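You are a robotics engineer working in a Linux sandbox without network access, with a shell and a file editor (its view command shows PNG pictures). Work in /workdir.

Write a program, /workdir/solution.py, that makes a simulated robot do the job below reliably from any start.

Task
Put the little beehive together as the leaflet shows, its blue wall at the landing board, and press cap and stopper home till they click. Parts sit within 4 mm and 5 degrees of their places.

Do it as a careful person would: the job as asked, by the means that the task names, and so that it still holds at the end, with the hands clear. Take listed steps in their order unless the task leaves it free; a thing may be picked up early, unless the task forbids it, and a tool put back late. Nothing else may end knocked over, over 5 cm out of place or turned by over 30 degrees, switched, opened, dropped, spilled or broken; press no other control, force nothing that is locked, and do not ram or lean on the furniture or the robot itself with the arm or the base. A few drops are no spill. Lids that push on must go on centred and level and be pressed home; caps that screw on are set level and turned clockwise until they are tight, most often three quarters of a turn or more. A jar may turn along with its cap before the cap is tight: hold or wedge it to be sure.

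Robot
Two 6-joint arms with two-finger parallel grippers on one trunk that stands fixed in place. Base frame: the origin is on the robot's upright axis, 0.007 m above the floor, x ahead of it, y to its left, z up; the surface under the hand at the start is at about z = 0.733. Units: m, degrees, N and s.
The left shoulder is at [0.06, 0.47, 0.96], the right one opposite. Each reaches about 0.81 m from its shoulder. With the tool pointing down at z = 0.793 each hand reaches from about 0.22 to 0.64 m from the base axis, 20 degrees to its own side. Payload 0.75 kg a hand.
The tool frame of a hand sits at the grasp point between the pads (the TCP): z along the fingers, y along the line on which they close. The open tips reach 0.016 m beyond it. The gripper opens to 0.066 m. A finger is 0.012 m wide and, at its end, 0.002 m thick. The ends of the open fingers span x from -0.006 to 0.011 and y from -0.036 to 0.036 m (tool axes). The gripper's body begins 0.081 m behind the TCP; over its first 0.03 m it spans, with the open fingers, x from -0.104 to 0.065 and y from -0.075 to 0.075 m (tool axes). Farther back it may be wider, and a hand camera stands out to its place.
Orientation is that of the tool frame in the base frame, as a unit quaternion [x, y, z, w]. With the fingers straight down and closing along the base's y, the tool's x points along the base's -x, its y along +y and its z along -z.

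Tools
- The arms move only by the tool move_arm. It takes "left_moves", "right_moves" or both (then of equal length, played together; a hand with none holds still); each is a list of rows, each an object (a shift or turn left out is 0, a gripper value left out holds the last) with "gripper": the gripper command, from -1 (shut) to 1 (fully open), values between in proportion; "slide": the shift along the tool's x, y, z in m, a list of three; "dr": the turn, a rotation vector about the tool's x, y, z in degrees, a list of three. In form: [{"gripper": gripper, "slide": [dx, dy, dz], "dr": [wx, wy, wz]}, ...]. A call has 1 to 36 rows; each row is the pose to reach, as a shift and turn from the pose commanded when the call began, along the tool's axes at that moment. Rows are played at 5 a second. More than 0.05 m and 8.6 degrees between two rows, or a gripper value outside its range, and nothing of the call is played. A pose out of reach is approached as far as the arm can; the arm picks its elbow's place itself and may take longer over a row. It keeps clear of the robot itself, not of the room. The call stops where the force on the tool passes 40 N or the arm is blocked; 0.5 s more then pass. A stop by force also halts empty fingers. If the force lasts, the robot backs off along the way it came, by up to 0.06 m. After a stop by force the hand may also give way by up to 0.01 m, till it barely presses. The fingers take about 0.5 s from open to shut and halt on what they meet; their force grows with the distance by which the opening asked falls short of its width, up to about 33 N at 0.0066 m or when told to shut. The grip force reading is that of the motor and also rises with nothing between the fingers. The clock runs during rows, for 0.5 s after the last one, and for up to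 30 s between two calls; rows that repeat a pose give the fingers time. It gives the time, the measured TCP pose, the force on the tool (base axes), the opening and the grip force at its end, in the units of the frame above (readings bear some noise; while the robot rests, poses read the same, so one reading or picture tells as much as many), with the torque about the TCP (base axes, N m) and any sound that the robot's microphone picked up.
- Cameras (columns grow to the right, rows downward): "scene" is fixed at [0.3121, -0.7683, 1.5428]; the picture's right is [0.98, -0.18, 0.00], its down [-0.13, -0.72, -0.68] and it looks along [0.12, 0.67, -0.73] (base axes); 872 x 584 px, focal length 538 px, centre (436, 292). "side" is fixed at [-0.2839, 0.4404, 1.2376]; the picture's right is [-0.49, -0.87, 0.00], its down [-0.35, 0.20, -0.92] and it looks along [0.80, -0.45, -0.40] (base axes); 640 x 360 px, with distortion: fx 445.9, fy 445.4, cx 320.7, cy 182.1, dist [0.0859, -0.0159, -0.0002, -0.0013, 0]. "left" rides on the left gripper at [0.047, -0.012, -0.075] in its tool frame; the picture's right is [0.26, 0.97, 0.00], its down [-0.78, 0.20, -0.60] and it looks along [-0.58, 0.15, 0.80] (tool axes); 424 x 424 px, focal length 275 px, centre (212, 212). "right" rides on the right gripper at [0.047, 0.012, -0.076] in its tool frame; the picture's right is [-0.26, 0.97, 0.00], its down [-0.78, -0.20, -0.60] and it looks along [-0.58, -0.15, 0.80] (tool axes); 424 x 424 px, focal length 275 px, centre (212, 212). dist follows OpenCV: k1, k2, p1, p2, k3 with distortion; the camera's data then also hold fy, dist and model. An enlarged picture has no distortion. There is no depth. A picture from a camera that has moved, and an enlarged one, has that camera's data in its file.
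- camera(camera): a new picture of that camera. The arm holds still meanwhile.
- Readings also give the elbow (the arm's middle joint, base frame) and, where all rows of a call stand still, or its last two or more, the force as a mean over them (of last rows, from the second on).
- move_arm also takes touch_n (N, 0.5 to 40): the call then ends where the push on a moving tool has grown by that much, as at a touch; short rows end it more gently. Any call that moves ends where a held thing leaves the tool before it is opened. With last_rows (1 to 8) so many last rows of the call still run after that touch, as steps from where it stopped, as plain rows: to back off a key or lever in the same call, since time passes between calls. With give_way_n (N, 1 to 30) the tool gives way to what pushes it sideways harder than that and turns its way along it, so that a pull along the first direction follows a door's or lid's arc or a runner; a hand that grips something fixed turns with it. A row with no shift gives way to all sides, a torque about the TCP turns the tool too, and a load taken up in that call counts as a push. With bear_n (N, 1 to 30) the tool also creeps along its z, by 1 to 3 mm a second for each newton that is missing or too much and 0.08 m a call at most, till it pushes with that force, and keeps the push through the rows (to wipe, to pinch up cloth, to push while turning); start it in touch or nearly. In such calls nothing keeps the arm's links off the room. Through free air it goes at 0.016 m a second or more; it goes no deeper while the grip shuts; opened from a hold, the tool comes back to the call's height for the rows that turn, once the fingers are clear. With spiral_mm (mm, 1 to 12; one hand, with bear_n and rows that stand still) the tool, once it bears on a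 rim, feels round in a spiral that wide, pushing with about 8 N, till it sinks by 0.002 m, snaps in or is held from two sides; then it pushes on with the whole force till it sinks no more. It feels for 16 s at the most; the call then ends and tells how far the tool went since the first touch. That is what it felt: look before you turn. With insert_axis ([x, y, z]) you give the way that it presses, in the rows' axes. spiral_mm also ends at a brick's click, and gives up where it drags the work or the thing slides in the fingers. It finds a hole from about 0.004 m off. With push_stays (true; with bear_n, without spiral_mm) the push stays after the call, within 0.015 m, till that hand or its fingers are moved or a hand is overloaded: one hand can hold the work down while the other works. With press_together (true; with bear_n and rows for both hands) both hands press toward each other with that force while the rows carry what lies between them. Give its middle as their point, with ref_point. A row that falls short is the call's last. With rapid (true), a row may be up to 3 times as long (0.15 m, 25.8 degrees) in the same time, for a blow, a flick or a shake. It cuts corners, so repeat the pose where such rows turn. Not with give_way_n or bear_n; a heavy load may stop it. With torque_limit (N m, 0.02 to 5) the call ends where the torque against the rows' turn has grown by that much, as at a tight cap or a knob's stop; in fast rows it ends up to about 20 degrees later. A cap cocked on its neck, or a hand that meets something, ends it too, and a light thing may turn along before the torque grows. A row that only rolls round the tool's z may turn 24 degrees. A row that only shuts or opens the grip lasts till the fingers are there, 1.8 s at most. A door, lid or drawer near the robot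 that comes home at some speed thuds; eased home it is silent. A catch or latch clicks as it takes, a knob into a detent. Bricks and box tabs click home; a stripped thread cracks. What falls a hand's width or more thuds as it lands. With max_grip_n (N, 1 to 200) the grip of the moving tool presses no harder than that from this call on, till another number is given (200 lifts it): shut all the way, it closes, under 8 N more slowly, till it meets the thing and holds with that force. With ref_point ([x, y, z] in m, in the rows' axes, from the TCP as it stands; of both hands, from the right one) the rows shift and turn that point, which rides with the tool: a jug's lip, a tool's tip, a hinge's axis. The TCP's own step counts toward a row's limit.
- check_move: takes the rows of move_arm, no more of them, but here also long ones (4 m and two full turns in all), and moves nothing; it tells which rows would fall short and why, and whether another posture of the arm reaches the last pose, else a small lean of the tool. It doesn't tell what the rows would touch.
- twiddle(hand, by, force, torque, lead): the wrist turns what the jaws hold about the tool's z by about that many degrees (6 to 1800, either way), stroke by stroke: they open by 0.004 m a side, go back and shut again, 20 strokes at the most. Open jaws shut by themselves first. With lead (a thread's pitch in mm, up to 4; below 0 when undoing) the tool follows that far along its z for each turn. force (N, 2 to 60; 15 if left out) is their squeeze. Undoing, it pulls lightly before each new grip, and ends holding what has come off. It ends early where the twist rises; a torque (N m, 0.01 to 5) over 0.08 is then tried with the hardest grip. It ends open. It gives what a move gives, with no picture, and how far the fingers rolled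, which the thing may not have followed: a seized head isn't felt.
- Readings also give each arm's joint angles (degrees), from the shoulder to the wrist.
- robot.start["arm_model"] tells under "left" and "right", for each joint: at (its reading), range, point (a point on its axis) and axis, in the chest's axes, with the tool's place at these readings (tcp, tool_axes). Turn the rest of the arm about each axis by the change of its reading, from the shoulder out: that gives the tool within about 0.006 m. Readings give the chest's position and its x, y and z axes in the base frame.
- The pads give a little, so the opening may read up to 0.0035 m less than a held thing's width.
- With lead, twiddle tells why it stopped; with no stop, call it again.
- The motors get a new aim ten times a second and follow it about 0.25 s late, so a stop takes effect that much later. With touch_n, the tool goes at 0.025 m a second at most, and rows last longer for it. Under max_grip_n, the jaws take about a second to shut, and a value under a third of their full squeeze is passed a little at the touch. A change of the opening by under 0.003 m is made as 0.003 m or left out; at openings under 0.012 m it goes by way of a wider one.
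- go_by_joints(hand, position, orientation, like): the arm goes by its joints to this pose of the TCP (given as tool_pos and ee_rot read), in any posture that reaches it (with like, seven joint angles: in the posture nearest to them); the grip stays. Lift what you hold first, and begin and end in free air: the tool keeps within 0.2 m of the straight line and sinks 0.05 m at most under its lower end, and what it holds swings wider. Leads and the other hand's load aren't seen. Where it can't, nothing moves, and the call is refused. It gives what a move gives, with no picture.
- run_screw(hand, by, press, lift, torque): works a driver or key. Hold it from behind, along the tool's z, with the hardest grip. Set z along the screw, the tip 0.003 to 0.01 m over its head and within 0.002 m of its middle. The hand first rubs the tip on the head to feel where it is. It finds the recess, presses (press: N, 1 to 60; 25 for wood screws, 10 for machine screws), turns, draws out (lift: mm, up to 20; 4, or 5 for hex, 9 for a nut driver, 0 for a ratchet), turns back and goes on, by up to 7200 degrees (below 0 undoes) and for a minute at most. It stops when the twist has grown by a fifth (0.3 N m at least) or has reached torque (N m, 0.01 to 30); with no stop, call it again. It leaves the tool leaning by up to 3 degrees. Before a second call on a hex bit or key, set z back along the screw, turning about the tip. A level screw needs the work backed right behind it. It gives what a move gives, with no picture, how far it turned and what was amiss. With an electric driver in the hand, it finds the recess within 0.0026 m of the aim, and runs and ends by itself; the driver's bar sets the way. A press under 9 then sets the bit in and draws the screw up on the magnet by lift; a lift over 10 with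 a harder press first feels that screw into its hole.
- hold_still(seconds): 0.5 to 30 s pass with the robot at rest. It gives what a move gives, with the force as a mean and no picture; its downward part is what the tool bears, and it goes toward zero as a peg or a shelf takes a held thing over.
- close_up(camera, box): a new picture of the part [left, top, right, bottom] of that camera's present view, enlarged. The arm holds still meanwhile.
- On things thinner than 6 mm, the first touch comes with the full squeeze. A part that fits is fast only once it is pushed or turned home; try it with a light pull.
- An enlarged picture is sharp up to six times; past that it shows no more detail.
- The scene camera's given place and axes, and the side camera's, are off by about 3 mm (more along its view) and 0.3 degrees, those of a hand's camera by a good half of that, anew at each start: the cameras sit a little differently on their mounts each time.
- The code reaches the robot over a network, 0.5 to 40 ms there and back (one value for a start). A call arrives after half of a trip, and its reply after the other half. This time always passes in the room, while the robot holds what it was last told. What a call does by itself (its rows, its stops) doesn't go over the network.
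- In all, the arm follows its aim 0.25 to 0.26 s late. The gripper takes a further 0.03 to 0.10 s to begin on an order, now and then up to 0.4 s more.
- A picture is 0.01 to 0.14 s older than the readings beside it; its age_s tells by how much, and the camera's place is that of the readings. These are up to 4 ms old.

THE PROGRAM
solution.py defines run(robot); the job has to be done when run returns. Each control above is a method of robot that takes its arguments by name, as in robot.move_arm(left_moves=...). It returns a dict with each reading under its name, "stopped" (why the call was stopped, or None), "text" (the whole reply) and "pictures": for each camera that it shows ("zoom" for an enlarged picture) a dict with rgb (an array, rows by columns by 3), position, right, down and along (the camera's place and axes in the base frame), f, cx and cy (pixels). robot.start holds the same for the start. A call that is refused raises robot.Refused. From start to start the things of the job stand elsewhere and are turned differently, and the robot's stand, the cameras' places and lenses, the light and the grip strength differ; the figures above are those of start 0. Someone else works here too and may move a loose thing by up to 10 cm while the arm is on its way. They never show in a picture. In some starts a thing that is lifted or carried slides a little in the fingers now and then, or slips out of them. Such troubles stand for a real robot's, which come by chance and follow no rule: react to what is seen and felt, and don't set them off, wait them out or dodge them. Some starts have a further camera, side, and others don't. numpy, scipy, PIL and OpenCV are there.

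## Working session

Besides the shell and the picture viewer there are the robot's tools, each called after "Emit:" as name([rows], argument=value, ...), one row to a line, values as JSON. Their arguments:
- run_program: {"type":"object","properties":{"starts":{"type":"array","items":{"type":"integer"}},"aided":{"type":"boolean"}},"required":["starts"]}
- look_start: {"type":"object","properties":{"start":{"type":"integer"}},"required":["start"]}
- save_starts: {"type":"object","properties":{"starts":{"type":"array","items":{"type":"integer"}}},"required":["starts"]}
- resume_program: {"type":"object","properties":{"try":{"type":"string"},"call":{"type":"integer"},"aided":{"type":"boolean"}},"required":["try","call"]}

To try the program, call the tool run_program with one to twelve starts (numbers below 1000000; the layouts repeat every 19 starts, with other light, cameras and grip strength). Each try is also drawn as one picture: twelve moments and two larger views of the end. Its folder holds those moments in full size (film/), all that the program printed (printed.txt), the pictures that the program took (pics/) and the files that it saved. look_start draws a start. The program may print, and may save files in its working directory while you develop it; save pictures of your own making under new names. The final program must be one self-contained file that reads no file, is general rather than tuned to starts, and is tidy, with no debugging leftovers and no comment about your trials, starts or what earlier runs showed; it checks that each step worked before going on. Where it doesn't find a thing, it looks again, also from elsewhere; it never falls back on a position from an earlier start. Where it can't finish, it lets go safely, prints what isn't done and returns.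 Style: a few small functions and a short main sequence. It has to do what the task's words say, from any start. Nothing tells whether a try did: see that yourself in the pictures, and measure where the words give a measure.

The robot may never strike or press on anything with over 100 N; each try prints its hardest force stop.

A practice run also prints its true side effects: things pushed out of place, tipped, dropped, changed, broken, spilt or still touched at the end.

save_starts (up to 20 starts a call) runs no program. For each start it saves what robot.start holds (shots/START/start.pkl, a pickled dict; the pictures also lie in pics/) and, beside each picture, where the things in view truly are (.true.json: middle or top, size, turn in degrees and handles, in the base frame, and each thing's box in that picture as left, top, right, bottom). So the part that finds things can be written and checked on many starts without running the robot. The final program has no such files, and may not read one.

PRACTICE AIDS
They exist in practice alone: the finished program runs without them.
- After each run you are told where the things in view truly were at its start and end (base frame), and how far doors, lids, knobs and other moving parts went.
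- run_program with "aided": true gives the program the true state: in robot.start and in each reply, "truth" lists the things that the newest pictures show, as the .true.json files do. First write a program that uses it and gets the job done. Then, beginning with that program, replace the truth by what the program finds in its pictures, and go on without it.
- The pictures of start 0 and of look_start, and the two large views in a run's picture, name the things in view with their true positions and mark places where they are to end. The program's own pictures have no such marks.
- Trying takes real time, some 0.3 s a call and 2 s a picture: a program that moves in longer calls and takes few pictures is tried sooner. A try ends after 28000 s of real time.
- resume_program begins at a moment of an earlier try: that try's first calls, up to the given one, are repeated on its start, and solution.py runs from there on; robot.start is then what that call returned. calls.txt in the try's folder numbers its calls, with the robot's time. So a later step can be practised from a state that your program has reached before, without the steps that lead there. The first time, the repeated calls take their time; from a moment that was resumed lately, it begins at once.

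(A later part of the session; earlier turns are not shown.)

```bash
cd /workdir && cat src/k_dragging.py src/l_main.py exp/devkit.py
```

```text
# ---------------------------------------------------------------- drawing things within reach

FOOTING = {"floor": 115, "wall rack": 90, "roof": 120}  # how far the friction under a thing reaches from its middle (mm)
OUT_OF_REACH, PULL_COST = 25, 3
WEDGING = (18, 25, 32, 39)  # fingers that lean so far wedge a wall in its rack, so that it does not climb out


def wrists(tools):
    return tools[..., :3, 3] - HAND_LENGTH * tools[..., :3, 2]


@functools.cache
def placing_needs(place):
    """Where over the floor a wrist may be to set a part in, and at what cost."""
    part, grasps = Body(place.name, SHAPES[place.name], np.eye(4)), grasps_of(place.name)
    hive = [Body("floor", SHAPES["floor"], np.eye(4))]
    hive += [Body(done.name, SHAPES[done.name], done.seats[0]) for done in LEAFLET[:LEAFLET.index(place)]]
    hands, options = hand_balls(grasps.width + 5), []
    for seat in place.seats[:2]:
        cost = slant_cost(part, grasps.T, seat) + nearness_cost(placed(shift(z=place.drop) @ seat @ grasps.T, hands), hive)
        options.append(np.c_[wrists(shift(z=place.entry + HOVER) @ seat @ grasps.T), cost][cost < 10])
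    return np.unique(np.vstack(options).round(3), axis=0)


def picking_needs(bench, part, ground, options=None, chosen=True):
    """Where over its ground a wrist may be to pinch a part, and at what cost."""
    grasps, needs = grasps_of(part.name), []
    for degrees, price in options or leans(part):
        k = np.isfinite(grasps.spans(degrees)) & chosen
        tools, hands = part.T @ grasps.askew(degrees)[k], hand_balls(grasps.spans(degrees)[k] + 8)
        cost = nearness_cost(placed(tools, hands), [bench.table, *(b for b in bench.group(ground) if b is not part)])
        cost += 2 * price + twist_cost(part, grasps.T[k], tools) * (not options) + 4 * (1 + tools[:, 2, 2]) ** 2
        needs.append(np.c_[wrists(inv(ground.T) @ tools), cost][cost < 2 * OUT_OF_REACH])
    return np.unique(np.vstack(needs).round(3), axis=0)


def reach_cost(arms, needs, poses):
    """For each pose of a ground, how hard it is for the arms to meet all these needs."""
    shoulders = np.array([arm.shoulder for arm in arms]) - poses[:, None, :3, 3]
    shoulders, total = np.float32(shoulders @ poses[:, :3, :3]), 0
    for options in map(np.float32, needs):
        at = options[:, :3]
        span = np.sqrt((shoulders ** 2).sum(2)[..., None] + (at ** 2).sum(1) - 2 * shoulders @ at.T)
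        span += 2.3 * np.maximum(shoulders[:1, :, 2:] - at[:, 2] + 0.02, 0) ** 2  # the upper arm does not go below the level
        over = np.maximum(span - 0.545, 0)
        total += (options[:, 3] + np.where(span < 0.592, (over / 0.028) ** 2, OUT_OF_REACH + 300 * (over - 0.04))).min((1, 2), initial=1e4)
    return total


class Handle:
    """A place by which an arm can drag a thing: the grips that it can take there now, and the needs of all grips."""

    def __init__(self, bench, ground, arm, part, options, costs, here):
        grasps = grasps_of(part.name)
        self.arm, self.part, self.point = arm, part, (part.T @ grasps.at[here.argmax()])[:3, 3]
        self.grips = [(costs[j, k], k, options[j][0]) for j, k in zip(*np.nonzero(np.isfinite(costs) & here))]
        self.holds = np.array([inv(ground.T) @ part.T @ grasps.askew(lean)[k] for _, k, lean in self.grips])
        self.needs = picking_needs(bench, part, ground, options, here)

    def best_grip(self, poses, obstacles):
        """The grip that gets farthest through these poses at a fair cost, and how many of them it reaches."""
        postures = backward(self.arm.shoulder, poses @ self.holds[:, None]).reshape(-1, 6)
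        clear = np.isfinite(strain(postures)) & (room(self.arm.balls(postures, 30), obstacles) > 8 * MM)
        reached = np.cumprod(clear.reshape(len(self.holds), -1), 1).sum(1)
        best = np.argmin([grip[0] for grip in self.grips] + (reached < len(poses)) * PULL_COST + 10 / (reached + 0.01))
        return (self.arm, self.part, *self.grips[best][1:]), reached[best]


def drag_handles(bench, ground):
    """The best places by which a thing can be dragged."""
    parts, found = [body for body in bench.group(ground) if body.name.endswith(("floor", "roof", "wall", "rack", "board"))], []
    for part, arm in itertools.product(parts, bench.arms):
        options, places = [(degrees, price / 3) for degrees, price in leans(part)], grasps_of(part.name).at[:, :3, 3]
        if racked(part):
            options = [(int(sign * slant - lean_of(part)), (slant - WEDGING[0]) / 3) for slant in WEDGING for sign in (-1, 1)]
        costs = np.array([pick_costs(bench, arm, part, 0, [option])[0] for option in options])
        for here in (places == np.unique(places, axis=0)[:, None]).all(2):
            found.append((costs[:, here].min(), arm, part, options, costs, here))
    return [Handle(bench, ground, *rest) for cost, *rest in sorted(found, key=first)[:10] if np.isfinite(cost)]


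def trail(ground, handles, steps):
    """The poses (way, step) of a thing that is drawn by a point of it, on each of several ways."""
    middle = apply(ground.T, ground.shape.middle)[:2] @ [1, 1j]
    hand = handles[:, :2] @ [1, 1j]
    lever, turned, poses = hand - middle, np.zeros(len(hand)), []
    for step in steps.T:
        swing = (lever.conj() * step).imag / ((FOOTING[ground.name] * MM) ** 2 + np.abs(lever) ** 2)
        hand, lever, turned = hand + step, lever * np.exp(1j * swing), turned + swing
        origin = hand - lever - middle * np.exp(1j * turned)
        M = np.tile(np.eye(4), (len(hand), 1, 1))
        M[:, :3, :3], M[:, 0, 3], M[:, 1, 3] = about("z", turned), origin.real, origin.imag
        poses.append(M @ ground.T)
    return np.stack(poses, 1)


def hindrances(bench, ground, poses):
    """For each thing on the table, and for the mat's edge (None): by which step of each way the dragged thing gets to it."""
    rim = GROUND[np.abs(distances(footprint(ground.shape, [ground.T])) + 4) < 0.1]
    rim = rim[np.unique(rim // (16 * MM), axis=0, return_index=True)[1]] + ground.T[:3, 3] * UP
    passed = cells(placed(np.float32(poses @ inv(ground.T)), np.float32(np.pad(rim, ((0, 0), (0, 1))))))
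    for body in [None, *(body for body in bench.resting(*bench.group(ground)) if not body.base)]:
        away = distances(footprint(body.shape, [body.T])) if body else bench.mat_room()
        gap, at_first = away[passed].min(2), away[cells(rim)].min()
        struck = np.maximum.accumulate(gap < np.minimum(at_first - 4 + np.arange(20), 16), 1)
        if body in bench.loose():
            struck |= (gap < min(at_first - 4, 40 if body.shape.radius < 0.1 else 0)) | (at_first < 0)
        yield body, struck


def plan_drag(bench, ground, merit, movable):
    """The best of many ways to drag a thing; None if none gains.

    Gives the first grip, the poses of the whole way, how many of them that grip reaches, and the loose things in the way.
    """
    handles, random, count = drag_handles(bench, ground), bench.random, 5000
    if not handles:
        return None
    choice = np.intp(len(handles) * random.random(count) ** 1.5)
    bend = random.uniform(-2.2, 2.2, (count, 1)) * np.clip((np.arange(20) - random.uniform(1, 12, (count, 1))) / 3, 0, 1)
    poses = trail(ground, np.array([handle.point for handle in handles])[choice],
                  15 * MM * np.exp(1j * (random.uniform(0, 2 * np.pi, (count, 1)) + bend)))
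    cost, in_the_way = PULL_COST + np.tile(0.15 * np.arange(20), (count, 1)), dict(hindrances(bench, ground, poses))
    for body, struck in in_the_way.items():
        cost[struck] += 2 + least_pick_cost(bench, body) + (body.shape.radius / (45 * MM)) ** 2 if body in movable else np.inf
    for k, handle in enumerate(handles):
        effort = np.maximum.accumulate(reach_cost([handle.arm], [handle.needs], poses[choice == k].reshape(-1, 4, 4)).reshape(-1, 20), 1)
        cost[choice == k] += np.where(effort < OUT_OF_REACH, 0.3 * effort, np.inf) + (handle.point - ground.middle)[2] / (60 * MM)
    cost[np.isfinite(cost)] += merit(poses[np.isfinite(cost)]) - merit(ground.T[None])
    for way in np.argsort(cost.min(1))[:min((cost.min(1) < 0).sum(), 60)]:
        last = cost[way].argmin()
        loose = [body for body, struck in in_the_way.items() if struck[way, last]]
        grip, reached = handles[choice[way]].best_grip(poses[way, :last + 1], [TRUNK, *bench.resting(*bench.group(ground), *loose)])
        if reached > min(last, 1):
            log('   drag plan', ground.name, 'merit %.1f from %.1f' % (merit(poses[way, last][None])[0], merit(ground.T[None])[0]), offset(ground.T, poses[way, last])[[0, 1, 5]] * SC[[0, 1, 5]], reached, 'of', last + 1, [b.name for b in loose])
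            return grip, poses[way, :last + 1], reached, loose
    return None


def pull(arm, ground, holds, stage, lead):
    """Takes the finger tips through some points, by the first of the holds that reaches; gives where the thing should get to."""
    tips = lambda: apply(arm.T, PINCH * MM)[:2] @ [1, 1j]
    start, handle = tips(), apply(ground.T @ holds[0], [PINCH * MM])
    steps = np.diff([start, *stage])
    ahead = start - handle[0, :2] @ [1, 1j] + lead * steps / np.abs(steps)
    tools = np.array([pose((at.real, at.imag, -MM)) for at in ahead]) @ trail(ground, handle, steps[None]) @ holds[:, None]
    tools = tools[np.argmin(np.maximum(np.linalg.norm(wrists(tools) - arm.shoulder, axis=2).max(1), 0.59))]
    arm.follow([arm.joints_for(T) for a, b in zip([arm.T, *tools], tools) for T in line(a, b, 8, 4)], free=False)
    log('   pulled', arm.force, 'gap', arm.gap, 'lead', lead * 1e3, 'short', np.round((stage[-1] - tips()) * 1e3))
    arm.follow([arm.q], free=False)
    short = ((stage[-1] - tips()) * abs(steps[-1]) / steps[-1]).real
    return trail(ground, handle, np.full((1, 4), (tips() - start) / 4))[0, -1], np.clip(lead + 0.8 * short, 0, 25 * MM)


def drag(bench, ground, grip, poses):
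    """Pinches a thing and draws it over the mat by stages, looking after each; the wrist turns along with it."""
    arm, part, k, lean = grip
    grasps, lead = grasps_of(part.name), 5 * MM
    park(bench, bench.other(arm))
    slant = lean_of(part) + lean if racked(part) else lean
    pinch(bench, arm, part, k, lean)
    slants = np.linspace(np.copysign(WEDGING[0], slant), slant, 5) - lean_of(part) if racked(part) else np.linspace(0, slant, 5)
    holds = inv(ground.T) @ part.T @ np.array([grasps.askew(degrees)[k] for degrees in slants])
    way = (poses @ holds[0] @ np.r_[PINCH * MM, 1])[:, :2] @ [1, 1j]
    for stage in np.split(way, range(2, len(way), 4)):
        T, lead = pull(arm, ground, holds, stage, lead)
        move(bench.group(ground), T)
        locate(bench, ground, [T @ shift(y=y) for y in ((0, -15, 15, -30, 30) if racked(part) else (0,))])
    let_go(bench, arm, part)
    locate(bench, ground, [ground.T @ shift(y=y) for y in (0, -15, 15, -30, 30)])
    log('   DRAGGED', offset(poses[-1], ground.T) * SC)


def later_pick_cost(bench, part, site):
    """How hard a part will be to pick up once the hive stands at this site."""
    later = copy.copy(bench)
    later.bodies = [Body("hive", HIVE, site), *(body for body in bench.bodies if body.name not in ("floor", part.name))]
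    return least_pick_cost(later, part)


def free_seats(bench, arm, part, swept):
    """Poses on the bare mat, clear of the swept area and apart from each other, that suit a part, with their costs."""
    taken = np.any([footprint(body.shape, [body.T]) for body in bench.resting(part)], 0)
    spare = np.minimum(np.minimum(distances(swept) - 10, distances(taken)), bench.mat_room())
    attitude = max(lying(part.shape), key=lambda T: T[2, :3] @ part.T[2, :3])
    turned = [bench.table.T @ turn("z", heading(part.T @ inv(attitude)) + yaw) @ attitude for yaw in range(-90, 91, 15)]
    seats = (np.array([pose(spot) for spot in GROUND[::4, ::4][spare[::4, ::4] > 20]])[:, None] @ turned).reshape(-1, 4, 4)
    gap = spare[cells(placed(np.float32(seats), np.float32(part.shape.balls)))].min(1)
    few = bench.random.permutation(np.nonzero(gap > 12)[0])[:3000]
    seats, gap, model = seats[few], gap[few], Body(part.name, part.shape, turned[0])
    cost = reach_cost([arm], [picking_needs(bench, model, model)], seats) + (np.maximum(50 - gap, 0) / 25) ** 2
    cost += np.linalg.norm((seats - part.T) * [0.3, 0.3, 0.3, 4], axis=(1, 2))
    while cost.min(initial=np.inf) < 15:
        k = cost.argmin()
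        yield cost[k], seats[k]
        cost[np.linalg.norm((seats - seats[k]) * ([part.shape.radius / 2] * 3 + [1]), axis=(1, 2)) < 40 * MM] = np.inf


def set_aside(bench, part, swept, site):
    """Puts a loose thing down where it can be fetched from later; tells whether there was such a spot."""
    if part.base in bench.arms:
        arm, holds, widths, picks = part.base, part.base.hold[None], np.array([part.base.gap]), np.zeros(1)
    else:
        arm, picks = min(((arm, pick_costs(bench, arm, part)[0]) for arm in bench.arms), key=lambda item: item[1].min())
        holds, widths, picks = (values[picks < picks.min() + 6] for values in (grasps_of(part.name).T, grasps_of(part.name).width, picks))
    best = (np.inf, None)
    for cost, seat in itertools.islice(free_seats(bench, arm, part, swept), 40 if len(picks) else 0):
        if cost < best[0]:
            place = Place(part.name, [seat], entry=10)
            cost += (picks + place_costs(bench, arm, part, place, holds, widths)[0]).min() - picks.min()
            best = min(best, (cost + later_pick_cost(bench, Body(part.name, part.shape, seat), site), place), key=first)
    if best[1]:
        put_down(bench, fetch(bench, part, best[1]), best[1])
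    return best[1] is not None


def fetch_hemmed_in(bench, swept, site):
    """Moves the loose parts that would be much harder to get at once the hive stands at this site."""
    for part in bench.loose():
        if later_pick_cost(bench, part, site) > least_pick_cost(bench, part) + 5:
            set_aside(bench, part, swept, site)


def bring(bench, ground, merit, enough):
    """Drags a thing, in as many pulls as are of use, to where its pose has the least cost."""
    movable = bench.loose()
    for _ in range(6):
        if merit(ground.T[None])[0] < enough or not (plan := plan_drag(bench, ground, merit, movable)):
            break
        grip, poses, reached, loose = plan
        swept, site = footprint(ground.shape, poses), poses[-1] if ground is bench.floor else bench.floor.T
        for part in sorted(loose, key=lambda body: (body.shape.radius < 0.1, body.name == "roof", least_pick_cost(bench, body))):
            if not set_aside(bench, part, swept, site):
                movable.remove(part)
                break
        else:
            if ground is bench.floor:
                fetch_hemmed_in(bench, swept, site)
            drag(bench, ground, grip, poses[:reached])


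def bring_hive(bench):
    """Sees to it that the arms get to the hive's empty places, and to the parts round it."""
    floor, needs = bench.floor, [placing_needs(place) for place in LEAFLET if not place.part]
    bare = len(bench.group(floor)) == 1
    bring(bench, floor, lambda poses: 1.5 * reach_cost(bench.arms, needs, poses), 22 if bare else 1.5 * OUT_OF_REACH)
    if bare:
        fetch_hemmed_in(bench, footprint(floor.shape, [floor.T]), floor.T)


def draw_clear(bench, part):
    """Presses on a flat part that the fingers cannot get round, and draws it to where they can."""
    others, mat, ends = bench.resting(part), bench.mat_room(), []
    for length, angle in itertools.product((25, 45, 70), range(0, 360, 30)):
        way = np.array(line(part.T, shift(*turn("z", angle)[:3, 0] * length) @ part.T, 5, 5))
        spare = room(placed(np.array([part.T, *way]), part.shape.balls), others, 5 * MM)
        if spare.min() > spare[0] - MM and mat[cells(apply(way[-1], part.shape.middle))] > 15:
            moved = Body(part.name, part.shape, way[-1])
            ends.append((later_pick_cost(bench, moved, bench.floor.T) + length / 100, way[-1] @ inv(part.T)))
    cost, step = min(ends, key=first, default=(np.inf, None))
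    if cost + PULL_COST < least_pick_cost(bench, part):
        tools = np.array([pose(top_of(part), T[:3, :3]) @ shift(*-PINCH) for T in meeting_poses()[:300]])
        costs = np.array([tightness(bench, arm, part, np.array([tools, step @ tools, shift(z=30) @ tools]), np.zeros(len(tools)))
                          for arm in bench.arms]) + 5 * (1 + tools[:, 2, 2])
        if np.isfinite(costs.min()):
            arm = bench.arms[costs.min(1).argmin()]
            park(bench, bench.other(arm))
            touch_top(bench, arm, part, tools[costs.min(0).argmin(), :3, :3])
            pressed = shift(z=-6) @ arm.T
            arm.follow([arm.joints_for(T) for T in (pressed, *line(pressed, step @ pressed, 5, 5))], free=False)
            arm.glide(shift(z=30) @ arm.T)
            locate(bench, part, line(part.T, step @ part.T, 15, 5)[::-1])


def bring_part(bench, part):
    """Gets a part to where it can be picked up."""
    ground = part.base or part
    if ground not in bench.arms and ground.name in ("wall rack", "roof"):
        needs = [picking_needs(bench, body, ground) for body in bench.group(ground)[1:] or [part]]
        ground.home = ground.T if ground.home is None else ground.home
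        bring(bench, ground, lambda poses: reach_cost(bench.arms, needs, poses) + racked(part) * straying_cost(ground, poses), 10)
    if not part.base and least_pick_cost(bench, part) > 8:
        draw_clear(bench, part)


def straying_cost(body, poses):
    """The cost of leaving a thing that is no part of the hive away from where it stood."""
    away = np.linalg.norm((poses - body.home) @ np.r_[body.shape.middle, 1], axis=1) / (30 * MM)
    turned = np.linalg.norm((poses - body.home)[:, :2, 0], axis=1) / (18 * DEG)
    excess = np.maximum(np.maximum(away, turned) - 1, 0)
    return np.minimum(12 * excess, 4) + 0.3 * excess


def put_rack_back(bench):
    """Slides the emptied wall rack back to where it stood."""
    for rack in bench.named("wall rack"):
        if rack.home is not None:
            bring(bench, rack, lambda poses: 10 * straying_cost(rack, poses), 35)
# ---------------------------------------------------------------- the job

def free_hand(bench, arm):
    """After a mishap: finds out whether a hand still has its part, and gets it clear of things."""
    part = arm.held
    if part:
        arm.grip(0)
        if arm.clicked:
            part.base = bench.floor
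        if arm.gap > 0.8 and part.base is arm:
            lift_clear(bench, arm, 96)
            pivot = arm.T @ shift(*PINCH)
            return locate(bench, part, [pivot @ turn("y", swing) @ inv(pivot) @ part.T for swing in (0, -20, 20, -45, 45, -70, 70)])
        arm.held = None
        if part.base is arm:
            bench.lose(part)
    if clearance(bench, arm, backward(arm.shoulder, arm.T[None]))[0] < 15 * MM:
        let_go(bench, arm, part)
    if arm.T[2, 3] < bench.table.T[2, 3] + 0.18:
        lift_clear(bench, arm, 96)


def recover(bench):
    for arm in sorted(bench.arms, key=lambda arm: arm.held is not None):
        free_hand(bench, arm)
    take_stock(bench)


def persist(bench, step, *arguments):
    """Does a step, and after each mishap sorts things out and tries it again; tells whether it got done."""
    for attempt in range(7):
        try:
            if attempt:
                recover(bench)
            step(bench, *arguments)
            return True
        except (Trouble, bench.robot.Refused) as trouble:
            print(trouble)
    return False


def empty_hands(bench, wanted=None):
    """Puts down what the hands hold, but for the wanted part."""
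    for arm in bench.arms:
        if arm.held not in (None, wanted) and not set_aside(bench, arm.held, footprint(HIVE, [bench.floor.T]), bench.floor.T):
            raise Trouble(f"there is no room for the {arm.held.name}")


def fill(bench, place):
    """Gets a part of the right kind into a place of the hive."""
    spare = [part for part in bench.named(place.name) if all(part is not other.part for other in LEAFLET)]
    if not spare:
        raise Trouble(f"the {place.name} is not to be seen")
    place.base = bench.floor
    part = max(spare, key=lambda part: (part.base is place.base, part.base in bench.arms, not part.base, part.middle[0]))
    if not place.holds(part) or place.clicks and not any(arm.clicked for arm in bench.arms):
        empty_hands(bench, part)
        bring_hive(bench)
        bring_part(bench, part)
        set_in(bench, fetch(bench, part, place), place)
    place.part, part.base = part, place.base
    for arm in bench.arms:
        arm.clicked = False


def stand_back(bench):
    for arm in bench.arms:
        park(bench, arm)


def run(robot):
    bench = Bench(robot)
    if persist(bench, survey):
        for place in LEAFLET:
            if not persist(bench, fill, place):
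                break
    for step in (empty_hands, put_rack_back, stand_back):
        persist(bench, step)
    missing = [place.name for place in LEAFLET if not place.part]
    print("Not fitted: " + ", ".join(missing) if missing else "The hive is put together.")
import pickle,time,os,sys,traceback
np.set_printoptions(precision=1,suppress=True,linewidth=220)
SC=np.array([1e3]*3+[1/DEG]*3)
_T0=time.time()
def log(*a):
    with open('log.txt','a') as f: __import__('builtins').print(f'[{PX.n if PX else 0} {time.time()-_T0:.0f}]',*a,file=f)
PX=None
class Proxy:
    def __init__(s,r,n=0): s.r=r; s.start=r.start; s.Refused=r.Refused; s.n=n; s.last=r.start
    def __getattr__(s,k):
        if k.startswith('__'): raise AttributeError(k)
        def f(**kw):
            s.n+=1; o=getattr(s.r,k)(**kw)
            if 'clock' in o: s.last=o
            extra=[l for l in o['text'].split('\n') if l and 'joints allow' not in l and not l.startswith(('clock','left_','right_','chest','stops so far'))]
            if extra and k not in('camera','close_up'): log(k,extra)
            return o
        return f
NAMES={'hive floor':'floor','blue front wall':'blue wall','white back wall':'white wall','end wall':'end wall','yellow entrance slide':'yellow slide','green vent slide':'green slide','comb frame':'frame','black feeder':'feeder','sugar slab':'slab','crown board':'crown board','queen cage':'cage','hive roof':'roof'}
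def from_truth(bench,TT):
    B=[]
    for t in TT:
        n=NAMES[t['name']]; S=SHAPES[n]
        B.append(Body(n,S,pose(t['centre'])@turn('z',t['yaw'])@turn('x',-90 if t['tilt']==90 else t['tilt'])@pose(-S.middle)))
    g=lambda n:[b for b in B if b.name==n][0]
    wr=Body('wall rack',SHAPES['wall rack'],g('blue wall').T@shift(z=-6)); fr=Body('frame rack',SHAPES['frame rack'],g('slab').T@shift(z=-6))
    bench.table.T=shift(z=g('floor').T[2,3]/MM)
    for b in B:
        if 'wall' in b.name: b.base=wr
        if b.name in('frame','slab','feeder') and b.T[2,3]>bench.table.T[2,3]+0.003: b.base=fr
    bench.bodies=B+[wr,fr]
def overlay(view,bodies,others=(),k=1,spacing=4):
    im=cv2.resize(view.rgb,None,fx=k,fy=k,interpolation=cv2.INTER_CUBIC)
    px=visible_edges(view,bodies,others,spacing)[1]
    for p in (px+0.5)*k-0.5: cv2.circle(im,(int(p[0]*16),int(p[1]*16)),8,(255,0,255),-1,cv2.LINE_AA,4)
    return im
_shoot,_look=Bench.shoot,Bench.look
SHOTS=[]
def shoot_(s,*a,**k):
    v=_shoot(s,*a,**k); SHOTS.append(v); return v
def slim(v): return dict(rgb=cv2.imencode('.png',v.rgb)[1],T=v.T,f=v.f,c=v.centre)
def look_(s,part,*a,**k):
    SHOTS.clear(); b4={o:o.T for o in s.arms}; P={b:b.T for b in s.bodies}; t=time.process_time()
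    sup=_look(s,part,*a,**k)
    log('look',part.name,'%.2f/%d'%sup[part],'moved',offset(P[part],part.T)*SC,*[f'{o.side} {offset(b4[o],o.T)*SC}' for o in s.arms if np.abs(offset(b4[o],o.T)*SC).max()>0.5],len(SHOTS),'views','all %.2f'%(sum(a*n for a,n in sup.values())/max(1,sum(n for a,n in sup.values()))),'cpu %.1f'%(time.process_time()-t))
    rb=[b for arm in s.arms for b in arm.bodies()]
    pickle.dump(dict(views=[slim(v) for v in SHOTS],bodies=[(b.name,b.T,P[b]) for b in s.bodies],part=s.bodies.index(part),robot=[(b.name,b.T) for b in rb],truth=PX.last.get('truth')),open(f'look{PX.n:04d}.pkl','wb'))
    return sup
Bench.shoot,Bench.look=shoot_,look_
_settle=Arm.settle
def settle_(s,T,*a,**k):
    n=PX.n; r=_settle(s,T,*a,**k); log('settle',s.side,PX.n-n,'calls miss %.2f'%r,offset(s.T,T)*SC); return r
Arm.settle=settle_
class _P(pickle.Pickler):
    def persistent_id(s,o):
        if isinstance(o,Proxy): return 'robot'
        if isinstance(o,Shape): return next((k for k,v in {**SHAPES,'TABLE':TABLE}.items() if v is o))
        if isinstance(o,type) and globals().get(o.__name__) is o: return 'class '+o.__name__
class _U(pickle.Unpickler):
    def persistent_load(s,k): return PX if k=='robot' else globals()[k[6:]] if k.startswith('class ') else {**SHAPES,'TABLE':TABLE}[k]
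def snap(bench,tag=''):
    log('SNAP',tag,'call',PX.n,'clock',PX.last['clock']); _P(open(f'snap{PX.n:04d}.pkl','wb')).dump((PX.n,bench,[(p.base,p.part) for p in LEAFLET]))
def begin(robot,resume=None):
    global PX
    PX=Proxy(robot)
    if resume:
        PX.n,bench,L=_U(open(resume,'rb')).load()
        for p,l in zip(LEAFLET,L): p.base,p.part=l
        return bench
    return Bench(PX)
def state(arm,tag,T=None): log(tag,arm.side,'gap %.1f'%arm.gap,'F',arm.force,'grip',PX.last[arm.side+'_grasp_force'],'' if T is None else offset(arm.T,T)*SC)
_find=Search.go_on
def find(s,owner,view):
    t=time.process_time(); m=_find(s,owner,view); b=s.body
    log('find',b.name,owner.side,m,'%.2f'%s.merit,b.middle*1e3,'%.0f'%heading(b.T),'tilt %.0f'%(np.arccos(np.clip(b.T[2,2],-1,1))/DEG),'cpu %.1f'%(time.process_time()-t)); return m
Search.go_on=find
_glance=Bench.glance
def dump(s,P=None,part=0):
    rb=[b for arm in s.arms for b in arm.bodies()]
    pickle.dump(dict(views=[slim(v) for v in SHOTS],bodies=[(b.name,b.T,(P or {}).get(b,b.T)) for b in s.bodies],part=part,robot=[(b.name,b.T) for b in rb],truth=PX.last.get('truth')),open(f'look{PX.n:04d}.pkl','wb'))
def glance_(s,o):
    SHOTS.clear(); b4=getattr(o,'T',None); v=_glance(s,o)
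    log('glance',o.side,'' if b4 is None else offset(b4,o.T)*SC); dump(s); return v
Bench.glance=glance_
def _wrap(name,fmt):
    f=globals()[name]
    def g(*a,**k):
        log(name.upper(),*fmt(*a,**k)); return f(*a,**k)
    globals()[name]=g
def _gd(G): return f'at {apply(G,PINCH*MM)*1e3} z {G[:3,2]} y {G[:3,1]}'
_wrap('pinch',lambda b,arm,part,k,lean=0:(arm.side,part.name,'lean %d'%lean,_gd(G:=grasps_of(part.name).askew(lean)[k]),grasps_of(part.name).spans(lean)[k],'q',backward(arm.shoulder,part.T@G)/DEG))
_wrap('seize',lambda arm,part,at:(arm.side,'gap %.1f'%arm.gap))
_wrap('set_in',lambda b,arm,pl:(arm.side,pl.name,_gd(arm.hold)))
def lay_truth(bench):
    from_truth(bench,PX.start['truth']); F=pickle.load(open('/workdir/v/floors.pkl','rb')); n=min(F,key=lambda k:np.linalg.norm(F[k]-bench.named('floor')[0].middle))
    for k,T in pickle.load(open('/workdir/v/lay.pkl','rb'))[n].items(): bench.bodies.append(Body(k,SHAPES[k],T))
_follow=Arm.follow
def follow_(s,postures,gap=None,free=True):
    d=dict(side=s.side,q0=s.q.copy(),aim0=s.aim,postures=np.array(postures),bands=s.friction.bands.copy(),free=free,held=s.held and s.held.name,sh=s.shoulder)
    r=_follow(s,postures,gap,free)
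    d.update(n=PX.n,q1=s.q.copy(),aim=s.aim,ja=PX.last.get(s.side+'_joint angles'),F=s.force)
    with open('follow.pkl','ab') as f: pickle.dump(d,f)
    return r
Arm.follow=follow_
```

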